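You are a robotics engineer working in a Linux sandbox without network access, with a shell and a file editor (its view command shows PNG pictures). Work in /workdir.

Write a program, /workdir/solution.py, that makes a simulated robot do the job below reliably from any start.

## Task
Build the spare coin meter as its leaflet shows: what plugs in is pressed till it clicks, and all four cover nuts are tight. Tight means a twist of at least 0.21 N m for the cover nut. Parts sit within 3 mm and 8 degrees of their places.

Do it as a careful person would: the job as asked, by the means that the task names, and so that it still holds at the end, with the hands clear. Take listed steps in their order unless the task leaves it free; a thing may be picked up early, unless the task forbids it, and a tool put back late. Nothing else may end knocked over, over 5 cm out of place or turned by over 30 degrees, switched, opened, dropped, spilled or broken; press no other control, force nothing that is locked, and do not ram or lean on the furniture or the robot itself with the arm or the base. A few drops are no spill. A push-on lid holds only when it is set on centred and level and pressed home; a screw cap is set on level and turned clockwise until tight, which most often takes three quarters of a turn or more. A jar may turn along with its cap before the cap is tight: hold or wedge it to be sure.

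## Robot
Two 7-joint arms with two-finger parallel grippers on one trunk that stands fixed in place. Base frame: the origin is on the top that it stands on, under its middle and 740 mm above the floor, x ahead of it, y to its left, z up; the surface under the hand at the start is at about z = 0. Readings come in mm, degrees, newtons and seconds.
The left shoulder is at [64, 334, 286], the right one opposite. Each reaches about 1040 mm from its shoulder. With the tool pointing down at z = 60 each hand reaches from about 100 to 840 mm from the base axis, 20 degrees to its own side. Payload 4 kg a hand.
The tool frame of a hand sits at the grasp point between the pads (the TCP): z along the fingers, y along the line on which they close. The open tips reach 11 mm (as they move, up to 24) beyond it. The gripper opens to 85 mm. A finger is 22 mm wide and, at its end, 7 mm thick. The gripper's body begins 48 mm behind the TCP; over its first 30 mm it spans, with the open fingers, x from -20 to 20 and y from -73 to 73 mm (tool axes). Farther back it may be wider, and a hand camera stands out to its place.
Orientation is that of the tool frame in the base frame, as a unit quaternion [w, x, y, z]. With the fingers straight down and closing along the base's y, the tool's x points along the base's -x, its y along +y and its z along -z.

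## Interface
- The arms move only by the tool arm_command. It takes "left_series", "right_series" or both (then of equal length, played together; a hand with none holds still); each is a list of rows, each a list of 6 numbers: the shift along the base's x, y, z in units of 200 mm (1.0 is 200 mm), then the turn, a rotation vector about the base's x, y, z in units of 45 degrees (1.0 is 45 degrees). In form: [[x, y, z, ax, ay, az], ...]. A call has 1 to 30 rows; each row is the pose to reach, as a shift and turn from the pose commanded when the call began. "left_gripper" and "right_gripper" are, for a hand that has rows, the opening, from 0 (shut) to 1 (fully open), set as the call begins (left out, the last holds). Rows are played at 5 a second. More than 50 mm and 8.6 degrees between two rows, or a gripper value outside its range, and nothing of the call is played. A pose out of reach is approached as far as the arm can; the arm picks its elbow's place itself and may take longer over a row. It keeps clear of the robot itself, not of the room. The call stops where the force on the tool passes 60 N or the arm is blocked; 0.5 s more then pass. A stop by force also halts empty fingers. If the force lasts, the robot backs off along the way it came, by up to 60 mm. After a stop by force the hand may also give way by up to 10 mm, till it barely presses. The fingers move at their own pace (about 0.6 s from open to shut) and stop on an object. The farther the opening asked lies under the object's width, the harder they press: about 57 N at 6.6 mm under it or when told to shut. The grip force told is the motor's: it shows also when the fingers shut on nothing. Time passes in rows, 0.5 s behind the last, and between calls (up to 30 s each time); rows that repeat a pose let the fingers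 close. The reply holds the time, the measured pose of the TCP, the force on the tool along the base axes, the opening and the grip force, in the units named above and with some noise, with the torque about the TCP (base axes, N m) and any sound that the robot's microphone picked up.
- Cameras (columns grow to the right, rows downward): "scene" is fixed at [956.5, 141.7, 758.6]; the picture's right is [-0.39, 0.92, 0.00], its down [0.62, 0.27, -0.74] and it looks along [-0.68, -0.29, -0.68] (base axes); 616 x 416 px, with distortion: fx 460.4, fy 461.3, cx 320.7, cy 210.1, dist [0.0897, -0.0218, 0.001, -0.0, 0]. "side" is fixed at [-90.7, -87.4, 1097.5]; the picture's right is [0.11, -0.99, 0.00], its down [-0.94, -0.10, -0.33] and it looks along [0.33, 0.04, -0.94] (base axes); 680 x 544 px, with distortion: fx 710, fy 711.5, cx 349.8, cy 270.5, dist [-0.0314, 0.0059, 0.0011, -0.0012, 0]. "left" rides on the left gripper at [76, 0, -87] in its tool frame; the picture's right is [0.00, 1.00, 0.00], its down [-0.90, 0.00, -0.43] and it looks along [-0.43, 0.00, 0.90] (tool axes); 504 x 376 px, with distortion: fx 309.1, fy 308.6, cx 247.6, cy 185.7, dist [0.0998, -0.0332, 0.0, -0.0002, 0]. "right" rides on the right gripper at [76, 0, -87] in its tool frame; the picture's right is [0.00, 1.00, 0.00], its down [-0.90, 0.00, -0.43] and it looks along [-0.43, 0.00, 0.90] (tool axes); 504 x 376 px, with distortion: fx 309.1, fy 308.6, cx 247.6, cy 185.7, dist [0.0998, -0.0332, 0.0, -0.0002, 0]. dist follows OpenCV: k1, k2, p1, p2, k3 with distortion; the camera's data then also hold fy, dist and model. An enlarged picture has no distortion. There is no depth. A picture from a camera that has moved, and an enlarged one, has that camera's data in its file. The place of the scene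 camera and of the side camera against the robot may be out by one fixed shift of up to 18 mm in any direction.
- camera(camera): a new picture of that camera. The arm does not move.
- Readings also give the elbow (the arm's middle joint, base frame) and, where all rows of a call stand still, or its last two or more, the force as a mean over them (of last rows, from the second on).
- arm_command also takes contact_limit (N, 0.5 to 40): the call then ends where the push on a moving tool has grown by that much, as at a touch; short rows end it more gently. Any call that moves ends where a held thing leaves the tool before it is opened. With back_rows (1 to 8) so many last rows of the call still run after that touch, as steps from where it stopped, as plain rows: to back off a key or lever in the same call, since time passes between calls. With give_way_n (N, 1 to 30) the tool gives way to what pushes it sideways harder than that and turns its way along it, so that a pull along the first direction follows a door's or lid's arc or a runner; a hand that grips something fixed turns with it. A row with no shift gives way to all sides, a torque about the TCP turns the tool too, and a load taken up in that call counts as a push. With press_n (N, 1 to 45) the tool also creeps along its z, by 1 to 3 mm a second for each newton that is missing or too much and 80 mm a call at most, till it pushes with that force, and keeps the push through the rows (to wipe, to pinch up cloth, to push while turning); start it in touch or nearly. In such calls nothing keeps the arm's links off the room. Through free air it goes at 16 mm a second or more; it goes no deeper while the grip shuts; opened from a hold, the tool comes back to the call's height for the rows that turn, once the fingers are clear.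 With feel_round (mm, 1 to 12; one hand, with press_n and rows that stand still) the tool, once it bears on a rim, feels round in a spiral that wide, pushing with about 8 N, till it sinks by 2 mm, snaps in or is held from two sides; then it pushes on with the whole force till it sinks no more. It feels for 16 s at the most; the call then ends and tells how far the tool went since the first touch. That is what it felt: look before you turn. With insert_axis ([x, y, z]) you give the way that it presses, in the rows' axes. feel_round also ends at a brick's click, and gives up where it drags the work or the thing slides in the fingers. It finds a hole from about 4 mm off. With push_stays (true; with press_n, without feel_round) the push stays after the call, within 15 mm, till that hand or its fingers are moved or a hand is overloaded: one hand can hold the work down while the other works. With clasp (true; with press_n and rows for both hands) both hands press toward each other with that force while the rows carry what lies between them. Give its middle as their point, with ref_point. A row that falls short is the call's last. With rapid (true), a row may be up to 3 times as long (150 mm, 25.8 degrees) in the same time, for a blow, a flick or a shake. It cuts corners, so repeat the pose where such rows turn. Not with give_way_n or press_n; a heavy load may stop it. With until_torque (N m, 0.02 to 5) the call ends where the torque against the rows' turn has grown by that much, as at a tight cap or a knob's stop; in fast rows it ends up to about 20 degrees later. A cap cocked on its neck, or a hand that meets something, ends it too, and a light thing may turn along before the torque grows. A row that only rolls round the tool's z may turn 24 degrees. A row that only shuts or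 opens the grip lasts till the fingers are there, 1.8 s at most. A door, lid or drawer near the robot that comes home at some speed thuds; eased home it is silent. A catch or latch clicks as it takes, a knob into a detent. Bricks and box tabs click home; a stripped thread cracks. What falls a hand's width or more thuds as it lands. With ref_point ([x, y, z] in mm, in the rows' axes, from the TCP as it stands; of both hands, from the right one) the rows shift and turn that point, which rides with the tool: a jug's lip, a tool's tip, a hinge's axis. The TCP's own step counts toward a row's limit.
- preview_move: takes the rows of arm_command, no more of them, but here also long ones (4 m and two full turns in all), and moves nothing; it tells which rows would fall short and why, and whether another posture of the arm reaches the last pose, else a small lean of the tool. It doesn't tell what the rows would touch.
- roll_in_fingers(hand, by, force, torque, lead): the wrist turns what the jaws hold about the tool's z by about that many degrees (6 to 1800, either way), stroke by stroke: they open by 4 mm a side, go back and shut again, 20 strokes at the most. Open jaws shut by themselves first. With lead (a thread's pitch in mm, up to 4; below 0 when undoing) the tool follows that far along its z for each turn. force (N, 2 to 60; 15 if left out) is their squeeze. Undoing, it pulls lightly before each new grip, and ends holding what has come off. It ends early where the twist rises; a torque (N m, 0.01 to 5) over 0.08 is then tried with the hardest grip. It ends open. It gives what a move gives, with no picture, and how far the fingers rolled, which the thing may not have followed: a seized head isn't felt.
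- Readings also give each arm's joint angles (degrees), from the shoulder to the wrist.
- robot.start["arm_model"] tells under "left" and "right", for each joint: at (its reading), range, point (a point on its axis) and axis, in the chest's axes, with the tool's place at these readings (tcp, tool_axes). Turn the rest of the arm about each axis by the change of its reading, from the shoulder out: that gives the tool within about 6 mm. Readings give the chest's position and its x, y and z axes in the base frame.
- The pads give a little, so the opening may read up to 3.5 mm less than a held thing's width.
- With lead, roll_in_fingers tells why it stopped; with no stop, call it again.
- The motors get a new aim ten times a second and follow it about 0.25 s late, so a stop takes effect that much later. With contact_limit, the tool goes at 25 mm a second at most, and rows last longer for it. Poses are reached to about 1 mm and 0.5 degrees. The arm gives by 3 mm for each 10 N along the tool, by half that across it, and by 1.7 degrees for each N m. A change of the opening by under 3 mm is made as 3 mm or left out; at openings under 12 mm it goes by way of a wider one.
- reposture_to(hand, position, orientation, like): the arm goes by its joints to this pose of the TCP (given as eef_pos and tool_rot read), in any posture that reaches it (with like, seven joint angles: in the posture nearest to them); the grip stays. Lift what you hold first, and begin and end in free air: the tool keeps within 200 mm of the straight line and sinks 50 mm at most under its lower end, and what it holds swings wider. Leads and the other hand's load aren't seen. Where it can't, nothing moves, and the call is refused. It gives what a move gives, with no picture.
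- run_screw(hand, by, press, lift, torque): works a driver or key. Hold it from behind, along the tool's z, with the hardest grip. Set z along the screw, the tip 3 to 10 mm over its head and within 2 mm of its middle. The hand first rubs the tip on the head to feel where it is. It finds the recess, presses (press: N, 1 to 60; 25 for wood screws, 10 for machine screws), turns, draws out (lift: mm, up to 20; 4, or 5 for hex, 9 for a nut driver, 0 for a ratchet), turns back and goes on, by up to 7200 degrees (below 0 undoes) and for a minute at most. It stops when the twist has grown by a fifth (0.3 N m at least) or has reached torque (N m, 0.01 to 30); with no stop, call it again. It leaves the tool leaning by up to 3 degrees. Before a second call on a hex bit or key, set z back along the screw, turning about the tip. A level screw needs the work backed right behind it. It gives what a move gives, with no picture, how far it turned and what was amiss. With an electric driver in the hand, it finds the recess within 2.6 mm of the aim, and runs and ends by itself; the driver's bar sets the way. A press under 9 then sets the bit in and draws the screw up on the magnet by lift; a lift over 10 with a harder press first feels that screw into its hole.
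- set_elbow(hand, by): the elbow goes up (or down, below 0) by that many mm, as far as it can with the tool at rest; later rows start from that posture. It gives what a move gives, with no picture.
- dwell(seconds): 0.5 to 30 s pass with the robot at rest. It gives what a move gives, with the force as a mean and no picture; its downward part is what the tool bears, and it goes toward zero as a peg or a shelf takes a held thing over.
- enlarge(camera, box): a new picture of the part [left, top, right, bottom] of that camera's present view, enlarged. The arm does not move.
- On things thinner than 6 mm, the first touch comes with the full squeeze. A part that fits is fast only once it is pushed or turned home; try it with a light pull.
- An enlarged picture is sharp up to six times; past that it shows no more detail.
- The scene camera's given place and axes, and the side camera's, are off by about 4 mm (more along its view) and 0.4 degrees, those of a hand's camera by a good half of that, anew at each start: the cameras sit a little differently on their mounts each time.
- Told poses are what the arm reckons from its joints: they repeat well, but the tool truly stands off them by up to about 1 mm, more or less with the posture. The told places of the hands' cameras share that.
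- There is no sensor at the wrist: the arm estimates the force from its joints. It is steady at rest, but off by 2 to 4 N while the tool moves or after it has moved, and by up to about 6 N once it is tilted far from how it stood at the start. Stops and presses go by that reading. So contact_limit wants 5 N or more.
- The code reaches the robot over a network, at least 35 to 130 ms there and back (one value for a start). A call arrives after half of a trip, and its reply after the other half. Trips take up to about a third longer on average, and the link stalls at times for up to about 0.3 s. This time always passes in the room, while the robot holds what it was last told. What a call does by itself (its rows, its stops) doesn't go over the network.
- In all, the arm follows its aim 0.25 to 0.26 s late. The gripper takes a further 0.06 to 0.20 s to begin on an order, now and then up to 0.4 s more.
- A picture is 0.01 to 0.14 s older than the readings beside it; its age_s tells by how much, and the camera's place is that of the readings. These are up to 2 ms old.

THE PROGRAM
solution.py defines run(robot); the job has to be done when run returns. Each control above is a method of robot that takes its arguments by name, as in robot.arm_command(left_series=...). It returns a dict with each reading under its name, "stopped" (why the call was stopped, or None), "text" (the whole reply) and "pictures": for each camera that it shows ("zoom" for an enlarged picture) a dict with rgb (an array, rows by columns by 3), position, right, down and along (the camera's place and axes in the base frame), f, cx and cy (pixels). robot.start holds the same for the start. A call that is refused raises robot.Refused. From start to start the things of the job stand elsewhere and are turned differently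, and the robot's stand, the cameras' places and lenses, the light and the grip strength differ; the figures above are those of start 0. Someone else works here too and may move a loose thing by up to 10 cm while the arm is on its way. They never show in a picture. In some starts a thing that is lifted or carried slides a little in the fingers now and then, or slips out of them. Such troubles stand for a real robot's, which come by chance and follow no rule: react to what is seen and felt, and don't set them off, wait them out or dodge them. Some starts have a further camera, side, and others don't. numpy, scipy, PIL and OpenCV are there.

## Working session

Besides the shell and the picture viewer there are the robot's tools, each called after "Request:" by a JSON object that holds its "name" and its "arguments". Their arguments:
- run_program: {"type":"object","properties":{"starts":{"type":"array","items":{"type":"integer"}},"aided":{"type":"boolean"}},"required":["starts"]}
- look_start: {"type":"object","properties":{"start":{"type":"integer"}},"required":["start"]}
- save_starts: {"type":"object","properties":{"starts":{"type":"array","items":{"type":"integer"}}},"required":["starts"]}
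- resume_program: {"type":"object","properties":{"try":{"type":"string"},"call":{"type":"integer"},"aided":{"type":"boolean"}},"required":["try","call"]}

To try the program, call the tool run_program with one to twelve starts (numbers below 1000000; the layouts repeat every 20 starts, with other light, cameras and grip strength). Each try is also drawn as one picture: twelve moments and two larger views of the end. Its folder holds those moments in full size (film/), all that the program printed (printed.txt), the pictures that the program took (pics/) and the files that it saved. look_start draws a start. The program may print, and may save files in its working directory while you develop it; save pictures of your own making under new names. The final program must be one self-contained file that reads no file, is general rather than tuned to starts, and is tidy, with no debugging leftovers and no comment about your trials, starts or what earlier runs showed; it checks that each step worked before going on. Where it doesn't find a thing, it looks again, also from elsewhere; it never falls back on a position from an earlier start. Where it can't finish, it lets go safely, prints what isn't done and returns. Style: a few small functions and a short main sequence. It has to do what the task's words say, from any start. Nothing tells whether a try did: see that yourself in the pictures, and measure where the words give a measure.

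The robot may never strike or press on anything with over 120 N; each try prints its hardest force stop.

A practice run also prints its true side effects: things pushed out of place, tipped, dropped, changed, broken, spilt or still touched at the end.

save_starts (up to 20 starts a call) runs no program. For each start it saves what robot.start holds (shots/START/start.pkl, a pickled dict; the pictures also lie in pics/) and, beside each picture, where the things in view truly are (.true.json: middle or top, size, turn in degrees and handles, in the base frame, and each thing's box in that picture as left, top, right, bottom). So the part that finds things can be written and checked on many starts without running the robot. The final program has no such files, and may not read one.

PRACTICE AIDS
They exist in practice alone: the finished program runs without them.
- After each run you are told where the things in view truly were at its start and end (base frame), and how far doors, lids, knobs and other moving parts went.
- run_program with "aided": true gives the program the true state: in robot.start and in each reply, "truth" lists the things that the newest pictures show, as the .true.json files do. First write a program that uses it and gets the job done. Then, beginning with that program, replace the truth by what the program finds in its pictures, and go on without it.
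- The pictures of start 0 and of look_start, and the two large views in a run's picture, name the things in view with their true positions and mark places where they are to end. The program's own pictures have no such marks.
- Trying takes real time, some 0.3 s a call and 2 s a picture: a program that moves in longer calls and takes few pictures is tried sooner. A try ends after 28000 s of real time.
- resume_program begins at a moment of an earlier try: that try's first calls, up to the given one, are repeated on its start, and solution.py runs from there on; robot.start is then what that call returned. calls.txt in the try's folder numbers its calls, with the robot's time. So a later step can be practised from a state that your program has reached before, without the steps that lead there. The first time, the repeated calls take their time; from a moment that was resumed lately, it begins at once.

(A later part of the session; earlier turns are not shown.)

```bash
cd /workdir && wc -l src/*.py && cat mk.sh
```

```text
   89 src/10_geometry.py
  202 src/20_shapes.py
   93 src/30_parts.py
  276 src/40_vision.py
  289 src/50_arm.py
  158 src/60_world.py
  111 src/70_plan.py
  214 src/80_work.py
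 1432 total
#!/bin/bash
cd /workdir
cat src/*.py "$@" > solution.py
```

```bash
cd /workdir && cat src/10_*.py src/20_*.py src/30_*.py
```

```text
import collections
import contextlib
import copy
import functools
import itertools

import cv2
import numpy as np
from scipy.ndimage import maximum_filter1d
from scipy.spatial.transform import Rotation

X, Y, Z = np.eye(3)


class Trouble(Exception):
    """A step did not work out."""


class OutOfReach(Trouble):
    """An arm cannot take a pose."""


# ---------------------------------------------------------------- geometry (mm, degrees, 4 x 4 poses)

def unit(v):
    return v / (np.linalg.norm(v, axis=-1, keepdims=True) + 1e-12)


def shift(x=0.0, y=0.0, z=0.0):
    T = np.eye(4)
    T[:3, 3] = x, y, z
    return T


def turn(axis, degrees=1.0):
    T = np.eye(4)
    T[:3, :3] = Rotation.from_rotvec(np.multiply(axis, degrees), degrees=True).as_matrix()
    return T


def rotation_vector(T):
    return Rotation.from_matrix(T[:3, :3]).as_rotvec(degrees=True)


def dot(a, b):
    return np.sum(a * b, -1)


def length(v):
    return np.linalg.norm(v, axis=-1)


def angle(a, b):
    return np.degrees(np.arccos(np.clip(dot(unit(a), unit(b)), -1, 1)))


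def angle_about(axis, a, b):
    return np.degrees(np.arctan2(dot(np.cross(a, b), axis), dot(a, b)))


def swing(a, b):
    """The least turn that takes direction a to direction b."""
    return turn(unit(np.cross(a, b)), angle(a, b))


def heading(v):
    return np.degrees(np.arctan2(v[..., 1], v[..., 0]))


def wrap(degrees):
    return (degrees + 180) % 360 - 180


def inverse(T):
    return np.linalg.inv(T)


def carry(T, points):
    return points @ T[:3, :3].T + T[:3, 3]


def at(T, point):
    """The orientation of T at another place."""
    return shift(*(point - T[:3, 3])) @ T


def mismatch(A, B):
    """Distance and angle between two poses."""
    return np.linalg.norm(A[:3, 3] - B[:3, 3]), np.linalg.norm(rotation_vector(inverse(A) @ B))


# ---------------------------------------------------------------- shapes

class Shape:
    """A rigid thing: solids (boxes, cylinders, tubes) that hide and block, and points along its edges."""

    def __init__(self, frames=(), sizes=(), edges=(), kinds=()):
        self.frames = np.reshape(frames, (-1, 4, 4))   # pose of each solid
        self.sizes = np.reshape(sizes, (-1, 6))        # half sizes, half sizes of the bore, is it round
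        self.edges = np.reshape(edges, (-1, 4, 3))     # point, tangent, normals of the two faces
        self.kinds = np.reshape(kinds, (-1, 2))        # fillet radius, does it show only as an outline

    def __add__(self, other):
        return Shape(*(np.concatenate([getattr(self, key), getattr(other, key)]) for key in ("frames", "sizes", "edges", "kinds")))

    def middle(self):
        return (self.edges[:, 0].min(0) + self.edges[:, 0].max(0)) / 2

    def span(self):
        return length(np.ptp(self.edges[:, 0], axis=0))

    def standing(self, R, foot):
        """Its pose with that orientation, its middle over the foot and its lowest edge level with it."""
        x, y, _ = foot - R[:3, :3] @ self.middle
        return shift(x, y, foot[2] - (self.edges[:, 0] @ R[2, :3]).min()) @ R

    def moved(self, T):
        edges = self.edges @ T[:3, :3].T
        edges[:, 0] += T[:3, 3]
        return Shape(T @ self.frames, self.sizes, edges, self.kinds)

    def detail(self, point, radius):
        """The shape with only its edges within the radius of a vertical through this point."""
        keep = length((self.edges[:, 0] - point)[:, :2]) < radius
        return Shape(self.frames, self.sizes, self.edges[keep], self.kinds[keep])

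    def near(self, points, margin):
        """Only the solids within the margin of the box round these points."""
        reach = np.einsum("mij,mj->mi", np.abs(self.frames[:, :3, :3]), self.sizes[:, :3]) + margin
        middle = self.frames[:, :3, 3]
        keep = ((middle + reach > points.min(0)) & (middle - reach < points.max(0))).all(1)
        return Shape(self.frames[keep], self.sizes[keep])

    def local(self, points):
        return (points - self.frames[:, None, :3, 3]) @ self.frames[:, :3, :3]

    def corners(self, bore=False):
        """For each solid, the corners of it or of its bore."""
        ring = np.array([turn(Z, a)[:2, 0] for a in range(5, 360, 20)])
        p = np.where(self.sizes[:, None, 5:] > 0, ring, np.sign(ring)) * self.sizes[:, None, 3 * bore:3 * bore + 2]
        p = np.hstack([np.dstack([p, 0 * p[..., 0] + end * self.sizes[:, 2:3]]) for end in (-1, 1)])
        return p @ self.frames[:, :3, :3].transpose(0, 2, 1) + self.frames[:, None, :3, 3]

    def skin(self, step, faces=1):
        """Points all over the solids, or only where so many of their faces meet."""
        found = []
        for frame, size in zip(self.frames, self.sizes):
            axes = [np.linspace(-1, 1, int(2 * half / step) + 2) for half in size[:3]]
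            p = np.stack(np.meshgrid(*axes), -1).reshape(-1, 3)
            p = p[(np.abs(p) == 1).sum(1) >= faces]
            if size[5]:
                p[:, :2] = unit(p[:, :2]) * np.abs(p[:, :2]).max(1, keepdims=True)
            found.append(carry(frame, p * size[:3]))
        return np.concatenate(found)

    def distance(self, points):
        """How far each point is from the nearest solid, up to 30 mm; below 0 inside one."""
        solids = self.near(points, 30)
        p, size = np.abs(solids.local(points)), solids.sizes[:, None]
        across = np.where(size[..., 5:] > 0, np.hypot(p[..., :1], p[..., 1:2]), p[..., :2])
        bore = np.where(size[..., 3] > 0, (size[..., 3:5] - across).min(-1), -np.inf)
        gap = np.maximum(np.maximum((across - size[..., :2]).max(-1), p[..., 2] - size[..., 2]), bore)
        return gap.min(0, initial=30)

    def hides(self, points, eye):
        """Which points a solid hides from the eye."""
        solids = self.near(np.vstack([points, eye]), 0)
        p, size = solids.local(points), solids.sizes[:, None]
        ray = unit(solids.local(eye[None]) - p) + 1e-9

        def span(half):
            ends = np.stack([(-half - p) / ray, (half - p) / ray])
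            low, high = ends.min(0), ends.max(0)
            a, b = (ray[..., :2] ** 2).sum(-1), (p * ray)[..., :2].sum(-1)
            root = np.sqrt(np.maximum(b * b - a * ((p[..., :2] ** 2).sum(-1) - half[..., 0] ** 2), 0))
            is_round = size[..., 5] > 0
            return (np.maximum(low[..., 2], np.where(is_round, (-b - root) / a, low[..., :2].max(-1))),
                    np.minimum(high[..., 2], np.where(is_round, (root - b) / a, high[..., :2].min(-1))))

        enter, leave = span(size[..., :3] - 0.25)
        bore_in, bore_out = span(np.concatenate([size[..., 3:5] + 0.25, size[..., 2:3]], -1))
        enter = np.maximum(enter, 0)
        through_bore = (size[..., 3] > 0) & (bore_in <= enter) & (bore_out >= leave)
        return ((leave > enter) & ~through_bore).any(0)

    def outline(self, eye):
        """Points and tangents of the edges that face the eye, and which edges these are."""
        point, tangent, n1, n2 = self.edges.transpose(1, 0, 2)
        fillet, smooth = self.kinds.T
        sight = unit(eye - point)
        front1, front2 = (n1 * sight).sum(1) > 0, (n2 * sight).sum(1) > 0
        side = unit(np.cross(tangent, sight))
        side *= np.sign((side * (n1 + n2)).sum(1, keepdims=True))
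        bulge = np.where((front1 != front2)[:, None], side, unit(n1 + n2)) - (n1 + n2)
        keep = (front1 != front2) | (front1 & (smooth == 0))
        return (point + fillet[:, None] * bulge)[keep], tangent[keep], keep


def loft(*levels, x=0.0, y=0.0, fillet=0.0, step=2.0):
    """A shape from its cross sections, (x size, y size, z) or (diameter, z): up the outside, then down a bore."""
    is_round = len(levels[0]) == 2
    rings = np.array([(level[0] / 2, level[-2] / 2, level[-1]) for level in levels])
    profile = np.vstack([rings[0] * Z, rings, rings[-1] * Z])
    count = 4 * int(np.clip(rings[:, 0].max() * 1.6 / step, 4, 12)) if is_round else 4
    outs = [turn(Z, 360 * k / count)[:3, 0] for k in range(count)]
    edges, kinds, frames, sizes = [], [], [], []

    def normal(i, k):
        rise, out = profile[i + 1] - profile[i], outs[k % count]
        return unit(out * rise[2] - Z * (rise[:2] @ out[:2] ** 2))

    def corner(i, k):
        out = outs[k % count] + outs[(k + 1) % count]
        return ((unit(out) if is_round else out) + Z) * profile[i]

    def add(a, b, n1, n2, smooth=False):
        n = max(1, round((np.linalg.norm(b - a) - 2 * fillet) / step))
        if smooth or abs(n1 @ n2) < 0.99 or len(levels) == 1:
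            a, b = a + unit(b - a) * fillet, b - unit(b - a) * fillet
            edges.extend((a + (b - a) * (j + 0.5) / n, unit(b - a), n1, n2) for j in range(n))
            kinds.extend([(0, 1) if smooth else (fillet, 0)] * n)

    for k, i in itertools.product(range(count), range(1, len(profile) - 1)):
        add(corner(i, k - 1), corner(i, k), normal(i - 1, k), normal(i, k))
        if profile[i + 1, 2] > profile[i, 2]:
            add(corner(i, k), corner(i + 1, k), normal(i, k), normal(i, k + 1), is_round)
    bore = rings[-1, :2] * (rings[-1, 2] < rings[:, 2].max())
    for low, high in zip(rings, rings[1:]):
        if high[2] > low[2]:
            frames.append(shift(z=(low[2] + high[2]) / 2))
            sizes.append([*(np.minimum(low, high)[:2] - 0.2 * fillet), (high[2] - low[2]) / 2, *bore, is_round])
    return Shape(frames, sizes, edges, kinds).moved(shift(x, y))


def block(x_size, y_size, bottom, top, **more):
    return loft((x_size, y_size, bottom), (x_size, y_size, top), **more)


def rod(diameter, bottom, top, **more):
    return loft((diameter, bottom), (diameter, top), **more)


def wire(*corners, step=2.0):
    """Sharp edges from corner to corner, and their mirror images in x and y."""
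    edges = []
    for signs in itertools.product((1, -1), (1, -1), (1,)):
        for a, b in zip(np.multiply(corners, signs), np.multiply(corners[1:], signs)):
            n = max(1, round(np.linalg.norm(b - a) / step))
            edges.extend((a + (b - a) * (j + 0.5) / n, unit(b - a), Z, -Z) for j in range(n))
    return Shape(edges=edges, kinds=np.zeros((len(edges), 2)))


def union(shapes):
    return sum(shapes, Shape())


def solid(shapes):
    """These shapes without their edges."""
    return union(Shape(shape.frames, shape.sizes) for shape in shapes)


class Relief:
    """How high things stand at each millimetre of the table, with a margin round them."""
    CORNER = np.array([-400, -900])

    def __init__(self, shape, margin, at_least=0):
        heights = np.zeros((1800, 1500), np.float32)
        for frame, outer, bore in sorted(zip(shape.frames, shape.corners(), shape.corners(True)), key=lambda solid: solid[1][:, 2].max()):
            rings = (outer, bore) if frame[2, 2] > 0.99 and np.ptp(bore[:, 0]) > 10 else (outer,)
            cv2.fillPoly(heights, [cv2.convexHull(self.cells(ring)) for ring in rings], outer[:, 2].max())
        self.heights = np.maximum(cv2.dilate(heights, disc(margin) if margin < 8 else np.ones((2 * margin + 1,) * 2)), at_least)

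    def cells(self, points):
        return np.clip(np.rint(points[..., :2] - self.CORNER), 0, (1499, 1799)).astype(np.int32)

    def under(self, points):
        cells = self.cells(points)
        return self.heights[cells[..., 1], cells[..., 0]]

    def gaps(self, points):
        return points[..., 2] - self.under(points)

    def gap(self, points):
        """How far these points could sink before one of them touches."""
        return self.gaps(points).min(-1)


def disc(radius):
    return cv2.getStructuringElement(cv2.MORPH_ELLIPSE, (2 * round(radius) + 1,) * 2)


# ---------------------------------------------------------------- the meter, as its leaflet shows it

def collar(x_size, y_size, wall, bottom, top, chamfer=0, **more):
    a, b = x_size - 2 * wall, y_size - 2 * wall
    mouth = [(a + 2 * chamfer, b + 2 * chamfer, top)] * (chamfer > 0) + [(a, b, top - chamfer)]
    return loft((x_size, y_size, bottom), (x_size, y_size, top), *mouth, (a, b, bottom), **more)


def module(body, plug, top):
    """A plug-in module: a body on a chamfered plug."""
    (a, b, height), (pa, pb, neck) = body, plug
    return block(a, b, neck, height, fillet=1.4) + loft((pa - 3, pb - 3, 0), (pa, pb, 1.5), (pa, pb, neck)) + top


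STUDS = [(x, y) for x in (-87, 87) for y in (-97, 97)]
PINS = [(-68, -43), (68, -43), (-68, 43)]

ROBOT = union([*(rod(96, 0, 300, x=60, y=y) + block(30, 60, 0, 80, x=15, y=y) for y in (-330, 330)), rod(100, 0, 400), block(100, 60, 0, 110, x=50)])

SHAPES = {
    "left mat": block(309, 240, 0, 9, step=5) + solid(block(150, 10, 9, 21, x=36, y=y) for y in (-55, 55)),
    "right mat": (block(309, 258, 0, 9, step=5) + collar(23, 33, 5, 9, 17, x=-3.5, y=-43.5) + collar(25, 25, 5, 9, 17, x=-1, y=-100)
                  + solid(block(80, 8, 9, 17, x=95, y=y) for y in (-4, 86))),
    "leaflet": (loft((300, 420, 0), x=150, step=5) + solid(block(10, 420, -3, 0, x=x, step=100) for x in range(5, 300, 10))
                ).moved(shift(z=3.5) @ turn(Y, -60)),
    "case": union([
        loft((200, 220, 0), (200, 220, 49), (191.8, 211.8, 49), (191.8, 211.8, 5), step=5), solid([block(196, 216, 0, 5)]),
        *(rod(18, 5, 48.7, x=x, y=y, step=3) + rod(5.5, 48.7, 66.7, x=x, y=y, step=3) for x, y in STUDS),
        *(rod(9.2, 5, 13, x=x, y=y + 52) for x, y in PINS + [(68, 43)]), *(rod(4, 13, 22, x=x, y=y + 52) for x, y in PINS),
        collar(48, 32, 3, 5, 16.8, x=-50, y=-28, step=3), collar(29.3, 19.3, 4.5, 5, 14.7, x=22, y=-28, step=3),
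        collar(118.3, 48, 3.1, 5, 14.7, y=-77.9, step=3)]),
    "board": union([
        block(150, 100, 0, 1.6, step=3), *(loft((6.2, 1.6), x=x, y=y) for x, y in PINS),
        collar(26, 32, 3.75, 1.6, 9.7, 1.2, x=-48, y=-16), collar(34, 24, 3.75, 1.6, 9.7, 1.2, x=48, y=-16),
        collar(50, 22, 3.75, 1.6, 9.7, 1.2, y=32), loft((20, 1.6), (20, 9.7), (14.7, 9.7), (12.4, 8.5), (12.4, 1.6), x=-48, y=28),
        block(30, 26, 1.6, 25.4, y=-14, fillet=0.6), block(15, 29, 1.6, 26.2, y=-14, fillet=1.5),
        rod(10.5, 1.6, 40, x=50, y=30), rod(5.5, 40, 51, x=50, y=30)]),
    "cover": union([
        block(200, 220, 0, 3, step=5), *(loft((7, 3), x=x, y=y) for x, y in STUDS), loft((47.2, 17.2, 3), y=84),
        loft((14.3, 3), x=50, y=82), loft((38, 14.2, 3), x=-50, y=-28), block(59, 13, 3, 21.7, y=4, fillet=1.5)]),
    "timer": module((32, 22, 30), (26, 16, 7), loft((26, 16, 30))),
    "relay": module((24, 30, 30), (18, 24, 7), loft((18, 24, 30))),
    "fuse": rod(18, 7, 25.6) + solid([rod(12, 25.6, 27)]) + loft((9.3, 0), (11.9, 1.3), (11.9, 7)),
    "display": module((52, 22, 30), (42, 14, 7), loft((46, 16, 30))),
    "sensor": module((28, 16, 27), (20, 10, 9), block(24, 3.5, 27, 28.4)),
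    "chute": loft((37, 21, 0), (40, 24, 1.5), (40, 24, 35.5)) + loft((40, 16, 35.5), (40, 16, 38), (36, 12, 38), (32, 8, 35.8)),
    "token box": collar(110, 40, 3, 4.3, 40) + block(6, 34, 4.3, 40) + block(110, 40, 0, 4.3),
    "nut": rod(15.7, 0, 4.3) + loft((27.7, 4.3), (27.7, 13.2), (27, 14), (8.2, 14), (6.6, 13)) + loft((7, 0)).moved(turn(X, 180)),
    "mouthpiece": (block(37, 11, 0, 4.8) + loft((48, 22, 4.8), (48, 22, 17), (36, 10, 17), (30, 3.7, 13.8))
                   + wire((18, 5, 17), (18, 11, 17), (15, 11, 13.8), (15, 11, 17), (15, 5, 17))),
    "cap": rod(23.8, 0, 15.4, fillet=1.8) + loft((7, 0)).moved(turn(X, 180)),
}

CEILING = 75                                    # nothing of the meter stands higher
ROUND = ("fuse", "nut", "cap")
ONE_WAY = ("case", "board", "cover")

# Where a part is held: the middle and the size of a block in it, and the axes along which the fingers may close.
HOLDS = {
    "board": ((0, -14, 14), (30, 26, 24), "x"),
    "cover": ((0, 4, 12.5), (59, 13, 18), "y"),
    "token box": ((0, 0, 28), (6, 34, 24), "x"),
    "timer": ((0, 0, 18.5), (32, 22, 23), "xyz"),
    "relay": ((0, 0, 18.5), (24, 30, 23), "xyz"),
    "display": ((0, 0, 18.5), (52, 22, 23), "xyz"),
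    "fuse": ((0, 0, 17), (18, 4, 20), "xz"),
    "sensor": ((0, 0, 18), (28, 16, 18), "xyz"),
    "chute": ((0, 0, 19), (40, 24, 36), "xyz"),
    "nut": ((0, 0, 9), (27.7, 4, 10), "x"),
    "mouthpiece": ((0, 0, 11), (48, 22, 12), "xy"),
    "cap": ((0, 0, 8.5), (23.8, 4, 14), "x"),
}

# In the leaflet's order: the part, its seat in the case, how high over that it first touches and within what height
# it has caught, the push that it takes (N), and whether it clicks.
Step = collections.namedtuple("Step", "kind seat entry caught push clicks")
STEPS = [
    Step("board", (0, 52, 14.5), 8, 2.5, 20, False),
    Step("timer", (48, 36, 18), 7, 4.5, 45, True),
    Step("relay", (-48, 36, 18), 7, 4.5, 45, True),
    Step("display", (0, 84, 18), 7, 4.5, 45, True),
    Step("fuse", (-48, 80, 18.5), 7, 4.5, 45, True),
    Step("sensor", (22, -28, 6.8), 9, 5.5, 45, True),
    Step("chute", (-50, -28, 6), 11, 3, 20, False),
    Step("token box", (0, -78, 6), 9, 3, 20, False),
    Step("cover", (0, 0, 50), 17, 3, 15, False),
    *(Step("nut", (x, y, 54), 13, 10, 8, False) for x, y in STUDS),
    Step("mouthpiece", (-50, -28, 49.5), 5, 3, 45, True),
    Step("cap", (50, 82, 55), 11, 8, 45, True),
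]
NUT_TORQUE, NUT_PITCH = 0.35, 1.0
```

```bash
cd /workdir && cat src/40_*.py
```

```text
# ---------------------------------------------------------------- seeing

class View:
    """An undistorted picture, its camera's pose, and what of the hand stands in front of it."""

    def __init__(self, picture, pose, blind=Shape(), tool=None):
        self.pose, self.blind, self.tool = pose, blind, tool
        self.f, self.centre = picture["f"], np.array([picture["cx"], picture["cy"]])
        self.rgb = picture["rgb"]
        self.size = np.array(self.rgb.shape[1::-1])

    def from_tool(self):
        """The same view, in the frame of the tool that took it."""
        view = copy.copy(self)
        view.pose, view.blind = inverse(self.tool) @ self.pose, self.blind.moved(inverse(self.tool))
        return view

    def slopes(self):
        fine, broad = (cv2.GaussianBlur(self.rgb.astype(np.float32), (0, 0), blur) for blur in (0.9, 5))
        return [cv2.Sobel(fine, -1, *order, scale=1 / 8) / (broad + 25) for order in ((1, 0), (0, 1))]

    @property
    def eye(self):
        return self.pose[:3, 3]

    def project(self, points):
        """Pixels of the points, and the pixels per mm there."""
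        p = (points - self.eye) @ self.pose[:3, :3]
        scale = self.f / np.maximum(p[..., 2], 1)
        return p[..., :2] * scale[..., None] + self.centre, scale

    def sees(self, points, others):
        pixels = self.project(points)[0]
        seen = ((pixels > 3) & (pixels < self.size - 4)).all(1)
        if seen.any():
            seen[seen] = ~(self.blind + others).hides(points[seen], self.eye)
        return seen

    def in_sight(self, pixels, z, others):
        """At which of these pixels nothing hides the level z."""
        rays = ((pixels - self.centre) / self.f) @ self.pose[:3, :2].T + self.pose[:3, 2]
        points = self.eye + rays * (z - self.eye[2]) / rays[..., 2:]
        return ~(self.blind + others).hides(points.reshape(-1, 3), self.eye).reshape(points.shape[:-1])

    def uncovered(self, shape):
        """The mask of the pixels that neither the hand nor this shape takes up."""
        mask = np.ones(self.size[::-1], np.uint8)
        for corners in self.project((self.blind + shape).corners())[0]:
            cv2.fillConvexPoly(mask, cv2.convexHull(np.rint(corners).astype(np.int32)), 0)
        return cv2.erode(mask, disc(3))

    def match(self, points, tangents, reach):
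        """For each point of an edge: the picture's edge nearby, as a direction, a distance along it and a weight."""
        pixels, scale = self.project(points)
        along = unit(self.project(points + tangents)[0] - pixels)
        across = along[:, ::-1] * (1, -1)
        span = int(reach * scale.mean() + 2.5)
        steps = np.arange(-span, span + 1)
        grid = (pixels[:, None] + steps[:, None] * across[:, None]).astype(np.float32)
        gx, gy = (cv2.remap(g, grid, None, cv2.INTER_LINEAR) for g in self.slopes)
        crossing, running = (np.linalg.norm(gx * d[:, :1, None] + gy * d[:, 1:, None], axis=2) for d in (across, along))
        before, here, after = crossing[:, :-2], crossing[:, 1:-1], crossing[:, 2:]
        strength = np.maximum(here - 2.5 * running[:, 1:-1], 0) * (here >= before) * (here > after)
        offset = (steps[1:-1] + 0.5 * (after - before) / np.maximum(2 * here - before - after, 1e-6) * (strength > 0))
        offset = offset / scale[:, None]
        weight = strength ** 2 / (strength ** 2 + 0.015 ** 2)
        best = np.argmax(weight * strength ** 0.15 * np.exp(-2 * (offset / (reach + 1 / scale.mean())) ** 2), 1)
        rows = np.arange(len(points))
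        direction = unit(np.cross(tangents, points - self.eye))
        direction *= np.sign(((direction @ self.pose[:3, :2]) * across).sum(1, keepdims=True))
        return direction, offset[rows, best], weight[rows, best]

    def ways(self, points, tangents):
        """Which of 12 directions the edges take in the picture."""
        return np.rint(heading(self.project(points + tangents)[0] - self.project(points)[0]) / 15).astype(int) % 12

    def edge_maps(self, pixel):
        """How clearly an edge runs through each place, for 12 directions, in pixels of the given size."""
        gx, gy = self.slopes
        xx, xy, yy = ((a * b).sum(2) for a, b in ((gx, gx), (gx, gy), (gy, gy)))
        maps = []
        for a in np.radians(np.arange(12) * 15):
            running = xx * np.cos(a) ** 2 + xy * np.sin(2 * a) + yy * np.sin(a) ** 2
            strength = np.maximum(np.sqrt(np.abs(xx + yy - running)) - 2.5 * np.sqrt(np.abs(running)), 0)
            clear = cv2.blur((strength ** 2 / (strength ** 2 + 0.015 ** 2)).astype(np.float32), (2, 2))
            clear = cv2.GaussianBlur(cv2.dilate(clear, disc(pixel / 2)), (0, 0), 0.3 * pixel)
            maps.append(cv2.resize(clear, None, fx=1 / pixel, fy=1 / pixel, interpolation=cv2.INTER_AREA))
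        return np.array(maps)


PLAN = np.stack(np.meshgrid(np.arange(-90, 690, 1.5), np.arange(690, -600, -1.5), [0]), -1)[:, :, 0]


def from_above(views, z, covering=ROBOT, ground=None):
    """One view from straight above, put together as if everything lay at the height z (over the ground), and where it shows anything."""
    points = PLAN + Z * (z + ground.under(PLAN)[..., None] if ground else z)
    layers = []
    for view in views:
        pixels = view.project(points)[0].astype(np.float32)
        shown = cv2.remap(view.uncovered(covering), pixels, None, cv2.INTER_NEAREST) > 0
        if ground:
            rays = view.eye - points[shown]
            shown[shown] = np.all([ground.gaps(points[shown] + rays * rise / rays[:, 2:]) > 0 for rise in (8, 16, 26, 38)], 0)
        layers.append(np.where(shown[..., None], cv2.remap(view.rgb, pixels, None, cv2.INTER_LINEAR), np.int16(999)))
    layers = np.sort(layers, 0)
    count = (layers[..., :1] < 999).sum(0, keepdims=True)
    median = sum(np.take_along_axis(layers, k, 0)[0] for k in (np.maximum(count - 1, 0) // 2, count // 2)) / 2
    picture = dict(rgb=np.minimum(median, 255).astype(np.uint8), f=1e7 / 1.5, cx=0, cy=0)
    return View(picture, shift(*PLAN[0, 0] + 1e7 * Z) @ turn(X, 180)), count[0, ..., 0] > 0


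def visible_edges(shape, T, view, others):
    """The shape cut down to the edges that this view can show."""
    placed = shape.moved(T)
    points, tangents, keep = placed.outline(view.eye)
    keep[keep] = view.sees(points, placed + others) & (angle(tangents, points - view.eye) % 165 > 15)
    return Shape(edges=shape.edges[keep], kinds=shape.kinds[keep])


def edge_equations(edges, T, view, reach):
    """Weighted equations for the small move of the shape (turn about its origin, shift) that the view asks for."""
    points, tangents, _ = edges.moved(T).outline(view.eye)
    if len(points) == 0:
        return np.zeros((0, 6)), np.zeros(0), np.zeros(0)
    direction, offset, weight = view.match(points, tangents, reach)
    tolerance = max(0.4 * reach, 0.8 / view.project(T[:3, 3])[1])
    weight = weight / (1 + (offset / tolerance) ** 4)
    return np.hstack([np.cross(points - T[:3, 3], direction) * np.pi / 180, direction]), offset, weight


def nudge(T, step):
    return at(turn(step[:3]) @ T, T[:3, 3] + step[3:])


Fit = collections.namedtuple("Fit", "pose share count")


def fit(shape, T, views, others, reaches, stiffness=(0,) * 6):
    """Moves the shape onto the edges in the views. Gives its pose, the share of its edges found, and their number."""
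    moved, stiffness = np.zeros(6), np.diag(stiffness)
    for reach in reaches:
        seen = [visible_edges(shape, T, view, others) for view in views]
        for _ in range(3):
            J, offset, weight = map(np.concatenate, zip(*(edge_equations(e, T, v, reach) for e, v in zip(seen, views))))
            step = np.linalg.solve((J.T * weight) @ J + stiffness + 0.2 * np.eye(6), J.T @ (weight * offset) - stiffness @ moved)
            T, moved = nudge(T, step), moved + step
    return Fit(T, weight.sum() / (len(weight) + 10), len(weight))


def lattice(span, cell):
    return np.stack(np.meshgrid(*(np.arange(-(s // cell), s // cell + 1) * cell for s in span)), -1).reshape(-1, 3)


def capture(shape, T, views, others, span, cell):
    """Shifts the shape, within the span, to where most of its edges lie on edges of the views."""
    moves, score = lattice(span, cell), 0
    for view in views:
        points, tangents, _ = visible_edges(shape, T, view, others).moved(T).outline(view.eye)
        if len(points):
            every, pixel = 1 + len(points) // 300, cell * view.project(points)[1].mean()
            maps = view.edge_maps(pixel)
            u, v = np.clip((view.project(points[::every] + moves[:, None])[0] + 0.5) / pixel, 0, np.array(maps.shape[:0:-1]) - 1).astype(int).T
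            score = score + every * maps[view.ways(points, tangents)[::every, None], v, u].sum(0)
    return shift(*moves[np.argmax(score - 1e-3 * np.linalg.norm(moves, axis=1))]) @ T


def sphere(count):
    """Directions spread evenly over a sphere."""
    z = 1 - (2 * np.arange(count) + 1) / count
    a = np.arange(count) * np.pi * (3 - 5 ** 0.5)
    return np.stack([np.sqrt(1 - z * z) * np.cos(a), np.sqrt(1 - z * z) * np.sin(a), z], 1)


SIGHTS = np.vstack([Z, sphere(250)])


@functools.cache
def aspect(shape, sight):
    """Some points and tangents of the edges that show from far off in one of the SIGHTS."""
    eye = shape.middle + 2000 * SIGHTS[sight]
    points, tangents, _ = shape.outline(eye)
    shown = ~shape.hides(points, eye) & (angle(tangents, SIGHTS[sight]) % 165 > 15)
    every = 1 + len(shape.edges) // 400
    return points[shown][::every], tangents[shown][::every]


def search(shape, turns, foot, span, views, cell, count, others=Shape()):
    """The likeliest poses of the shape with one of these orientations, standing within the span of that place."""
    moves, tables, middle = lattice(span, cell), [], foot + shape.middle[2] * Z
    for view in views:
        centre, scale = view.project(middle)
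        lookup = np.rint((view.project(middle + moves)[0] - centre) / (scale * cell)).astype(int)
        u, v = np.abs(lookup).max(0)
        maps = 100 * view.edge_maps(scale * cell) - 45
        maps *= view.in_sight((np.dstack(np.indices(maps.shape[1:])[::-1]) + 0.5) * scale * cell, middle[2], others)
        maps = np.pad(maps, ((0, 0), (v, v), (u, u))).astype(np.int16)
        windows = np.lib.stride_tricks.sliding_window_view(maps, (2 * v + 1, 2 * u + 1), (1, 2))
        tables.append((view, scale * cell, windows, (lookup + (u, v)) @ (1, 2 * u + 1)))
    found = []
    for R in turns:
        T, score = shape.standing(R, foot), 0
        for view, pixel, windows, lookup in tables:
            points, tangents = aspect(shape, np.argmax(SIGHTS @ ((view.eye - middle) @ R[:3, :3])))
            points, tangents = carry(T, points), carry(R, tangents)
            u, v = np.clip((view.project(points)[0] + 0.5) / pixel, 0, np.array(windows.shape[2:0:-1]) - 1).astype(int).T
            score = score + windows[view.ways(points, tangents), v, u].sum(0, dtype=np.int16).ravel()[lookup].astype(int)
        found.append((score.max(), shift(*moves[score.argmax()]) @ T))
    best = []
    for _, T in sorted(found, key=lambda pair: -pair[0]):
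        if all(distance > 6 or degrees > 25 for distance, degrees in (mismatch(T, other) for other in best)):
            best.append(T)
        if len(best) == count:
            break
    return best


@functools.cache
def tumbles(kind):
    """The orientations in which a part may lie, bar those that look the same."""
    if kind in ONE_WAY:
        ups = [(up, 360, 5) for up in (Z, *sphere(400)[:45])]
    elif kind in ROUND:
        ups = [(Z, 1, 1), (-Z, 1, 1), *((turn(Y, tilt)[:3, 2], 360, 12) for tilt in range(15, 180, 15))]
    else:
        ups = [(Z, 180, 4), (-Z, 180, 4), (X, 360, 6), (Y, 360, 6), *((up, 360, 12) for up in sphere(110) if up[0] > 0)]
    return [turn(Z, yaw) @ swing(up + 1e-6, Z) for up, whole, step in ups for yaw in range(0, whole, step)]


def merit(found):
    """How well a fit is borne out; a part seldom lies upside down."""
    return (found.share - 0.3 - 0.06 * (found.pose[2, 2] < -0.5)) * found.count


def locate(kind, place, views, others, guesses=()):
    """The best fit of a small part that lies somehow on top of whatever is near this place."""
    shape, body, relief = SHAPES[kind], shift(*HOLDS[kind][0]), Relief(others, 0)
    ground = np.minimum(relief.under(place + lattice((20, 20, 0), 2)), CEILING)
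    starts, best = list(guesses), Fit(np.eye(4), 0, 1e6)
    for z in np.arange(ground.min() + 2, ground.max() + 8, 16):
        starts += search(shape, tumbles(kind), np.append(place[:2], z), (22, 22, 8), views, 2, 6, others)
    while True:
        fits = [fit(shape, capture(shape, T, views, others, (4, 4, 4), 1), views, others, (2, 1.2, 0.8)) for T in starts]
        resting = [f for f in fits if relief.gaps(carry(f.pose, shape.middle)) > -2 and relief.gap(carry(f.pose, shape.edges[:, 0])) < 9]
        found = max([best, *resting], key=merit)
        if merit(found) < merit(best) + 5:
            return best
        best, starts = found, [found.pose @ body @ turn(X, a) @ inverse(body) for a in (0, 90, 180, 270)]


def best_views(views, shape, T, count):
    points = carry(T, shape.edges[::10, 0])
    return sorted(views, key=lambda view: angle(view.eye - T[:3, 3], Z) / 300 - view.sees(points, Shape()).mean())[:count]


def blur(picture, mm):
    return cv2.GaussianBlur(picture.astype(np.float32), (0, 0), mm / 1.5)


def clues(rgb, shown, ground):
    """For a view from above: the kinds of small parts that look alike, how large they show, and where something looks like them."""
    logs = np.log(rgb + np.float32(10))
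    red, green, blue = (logs - np.median(logs[shown & (ground == 0)], 0)).transpose(2, 0, 1)
    light, redness, warmth = (red + green + blue) / 3, red - green, (red + green) / 2 - blue
    plain = (np.abs(warmth) < 0.25) & (redness > -0.25)
    flat = cv2.morphologyEx(np.where(shown, ground, 99), cv2.MORPH_GRADIENT, disc(4)) < 10
    grain = blur(np.abs(blur(light, 1) - blur(light, 3)) * flat * plain, 3)
    contrast = light - blur(light * shown, 20) / (blur(shown, 20) + 1e-3)
    return [(("timer",), 8, warmth < -0.4),
            (("cap",), 8, (redness > 0.8) & (light > -0.9)),
            (("relay", "sensor", "nut"), 8, np.clip(warmth / 0.15 - 0.8, 0, 1) * (redness > -0.1) * (redness < warmth)),
            (("display",), 8, (light < -0.7) & (redness > -0.06) & (grain < 0.08)),
            (("chute", "mouthpiece"), 11, np.clip(grain / 0.07 - 0.3, 0, 1)),
            (("fuse",), 6, plain * np.clip(contrast / 0.4 - 0.3, 0, 1) * np.clip(light / 0.3 + 0.3, 0, 1))]
```

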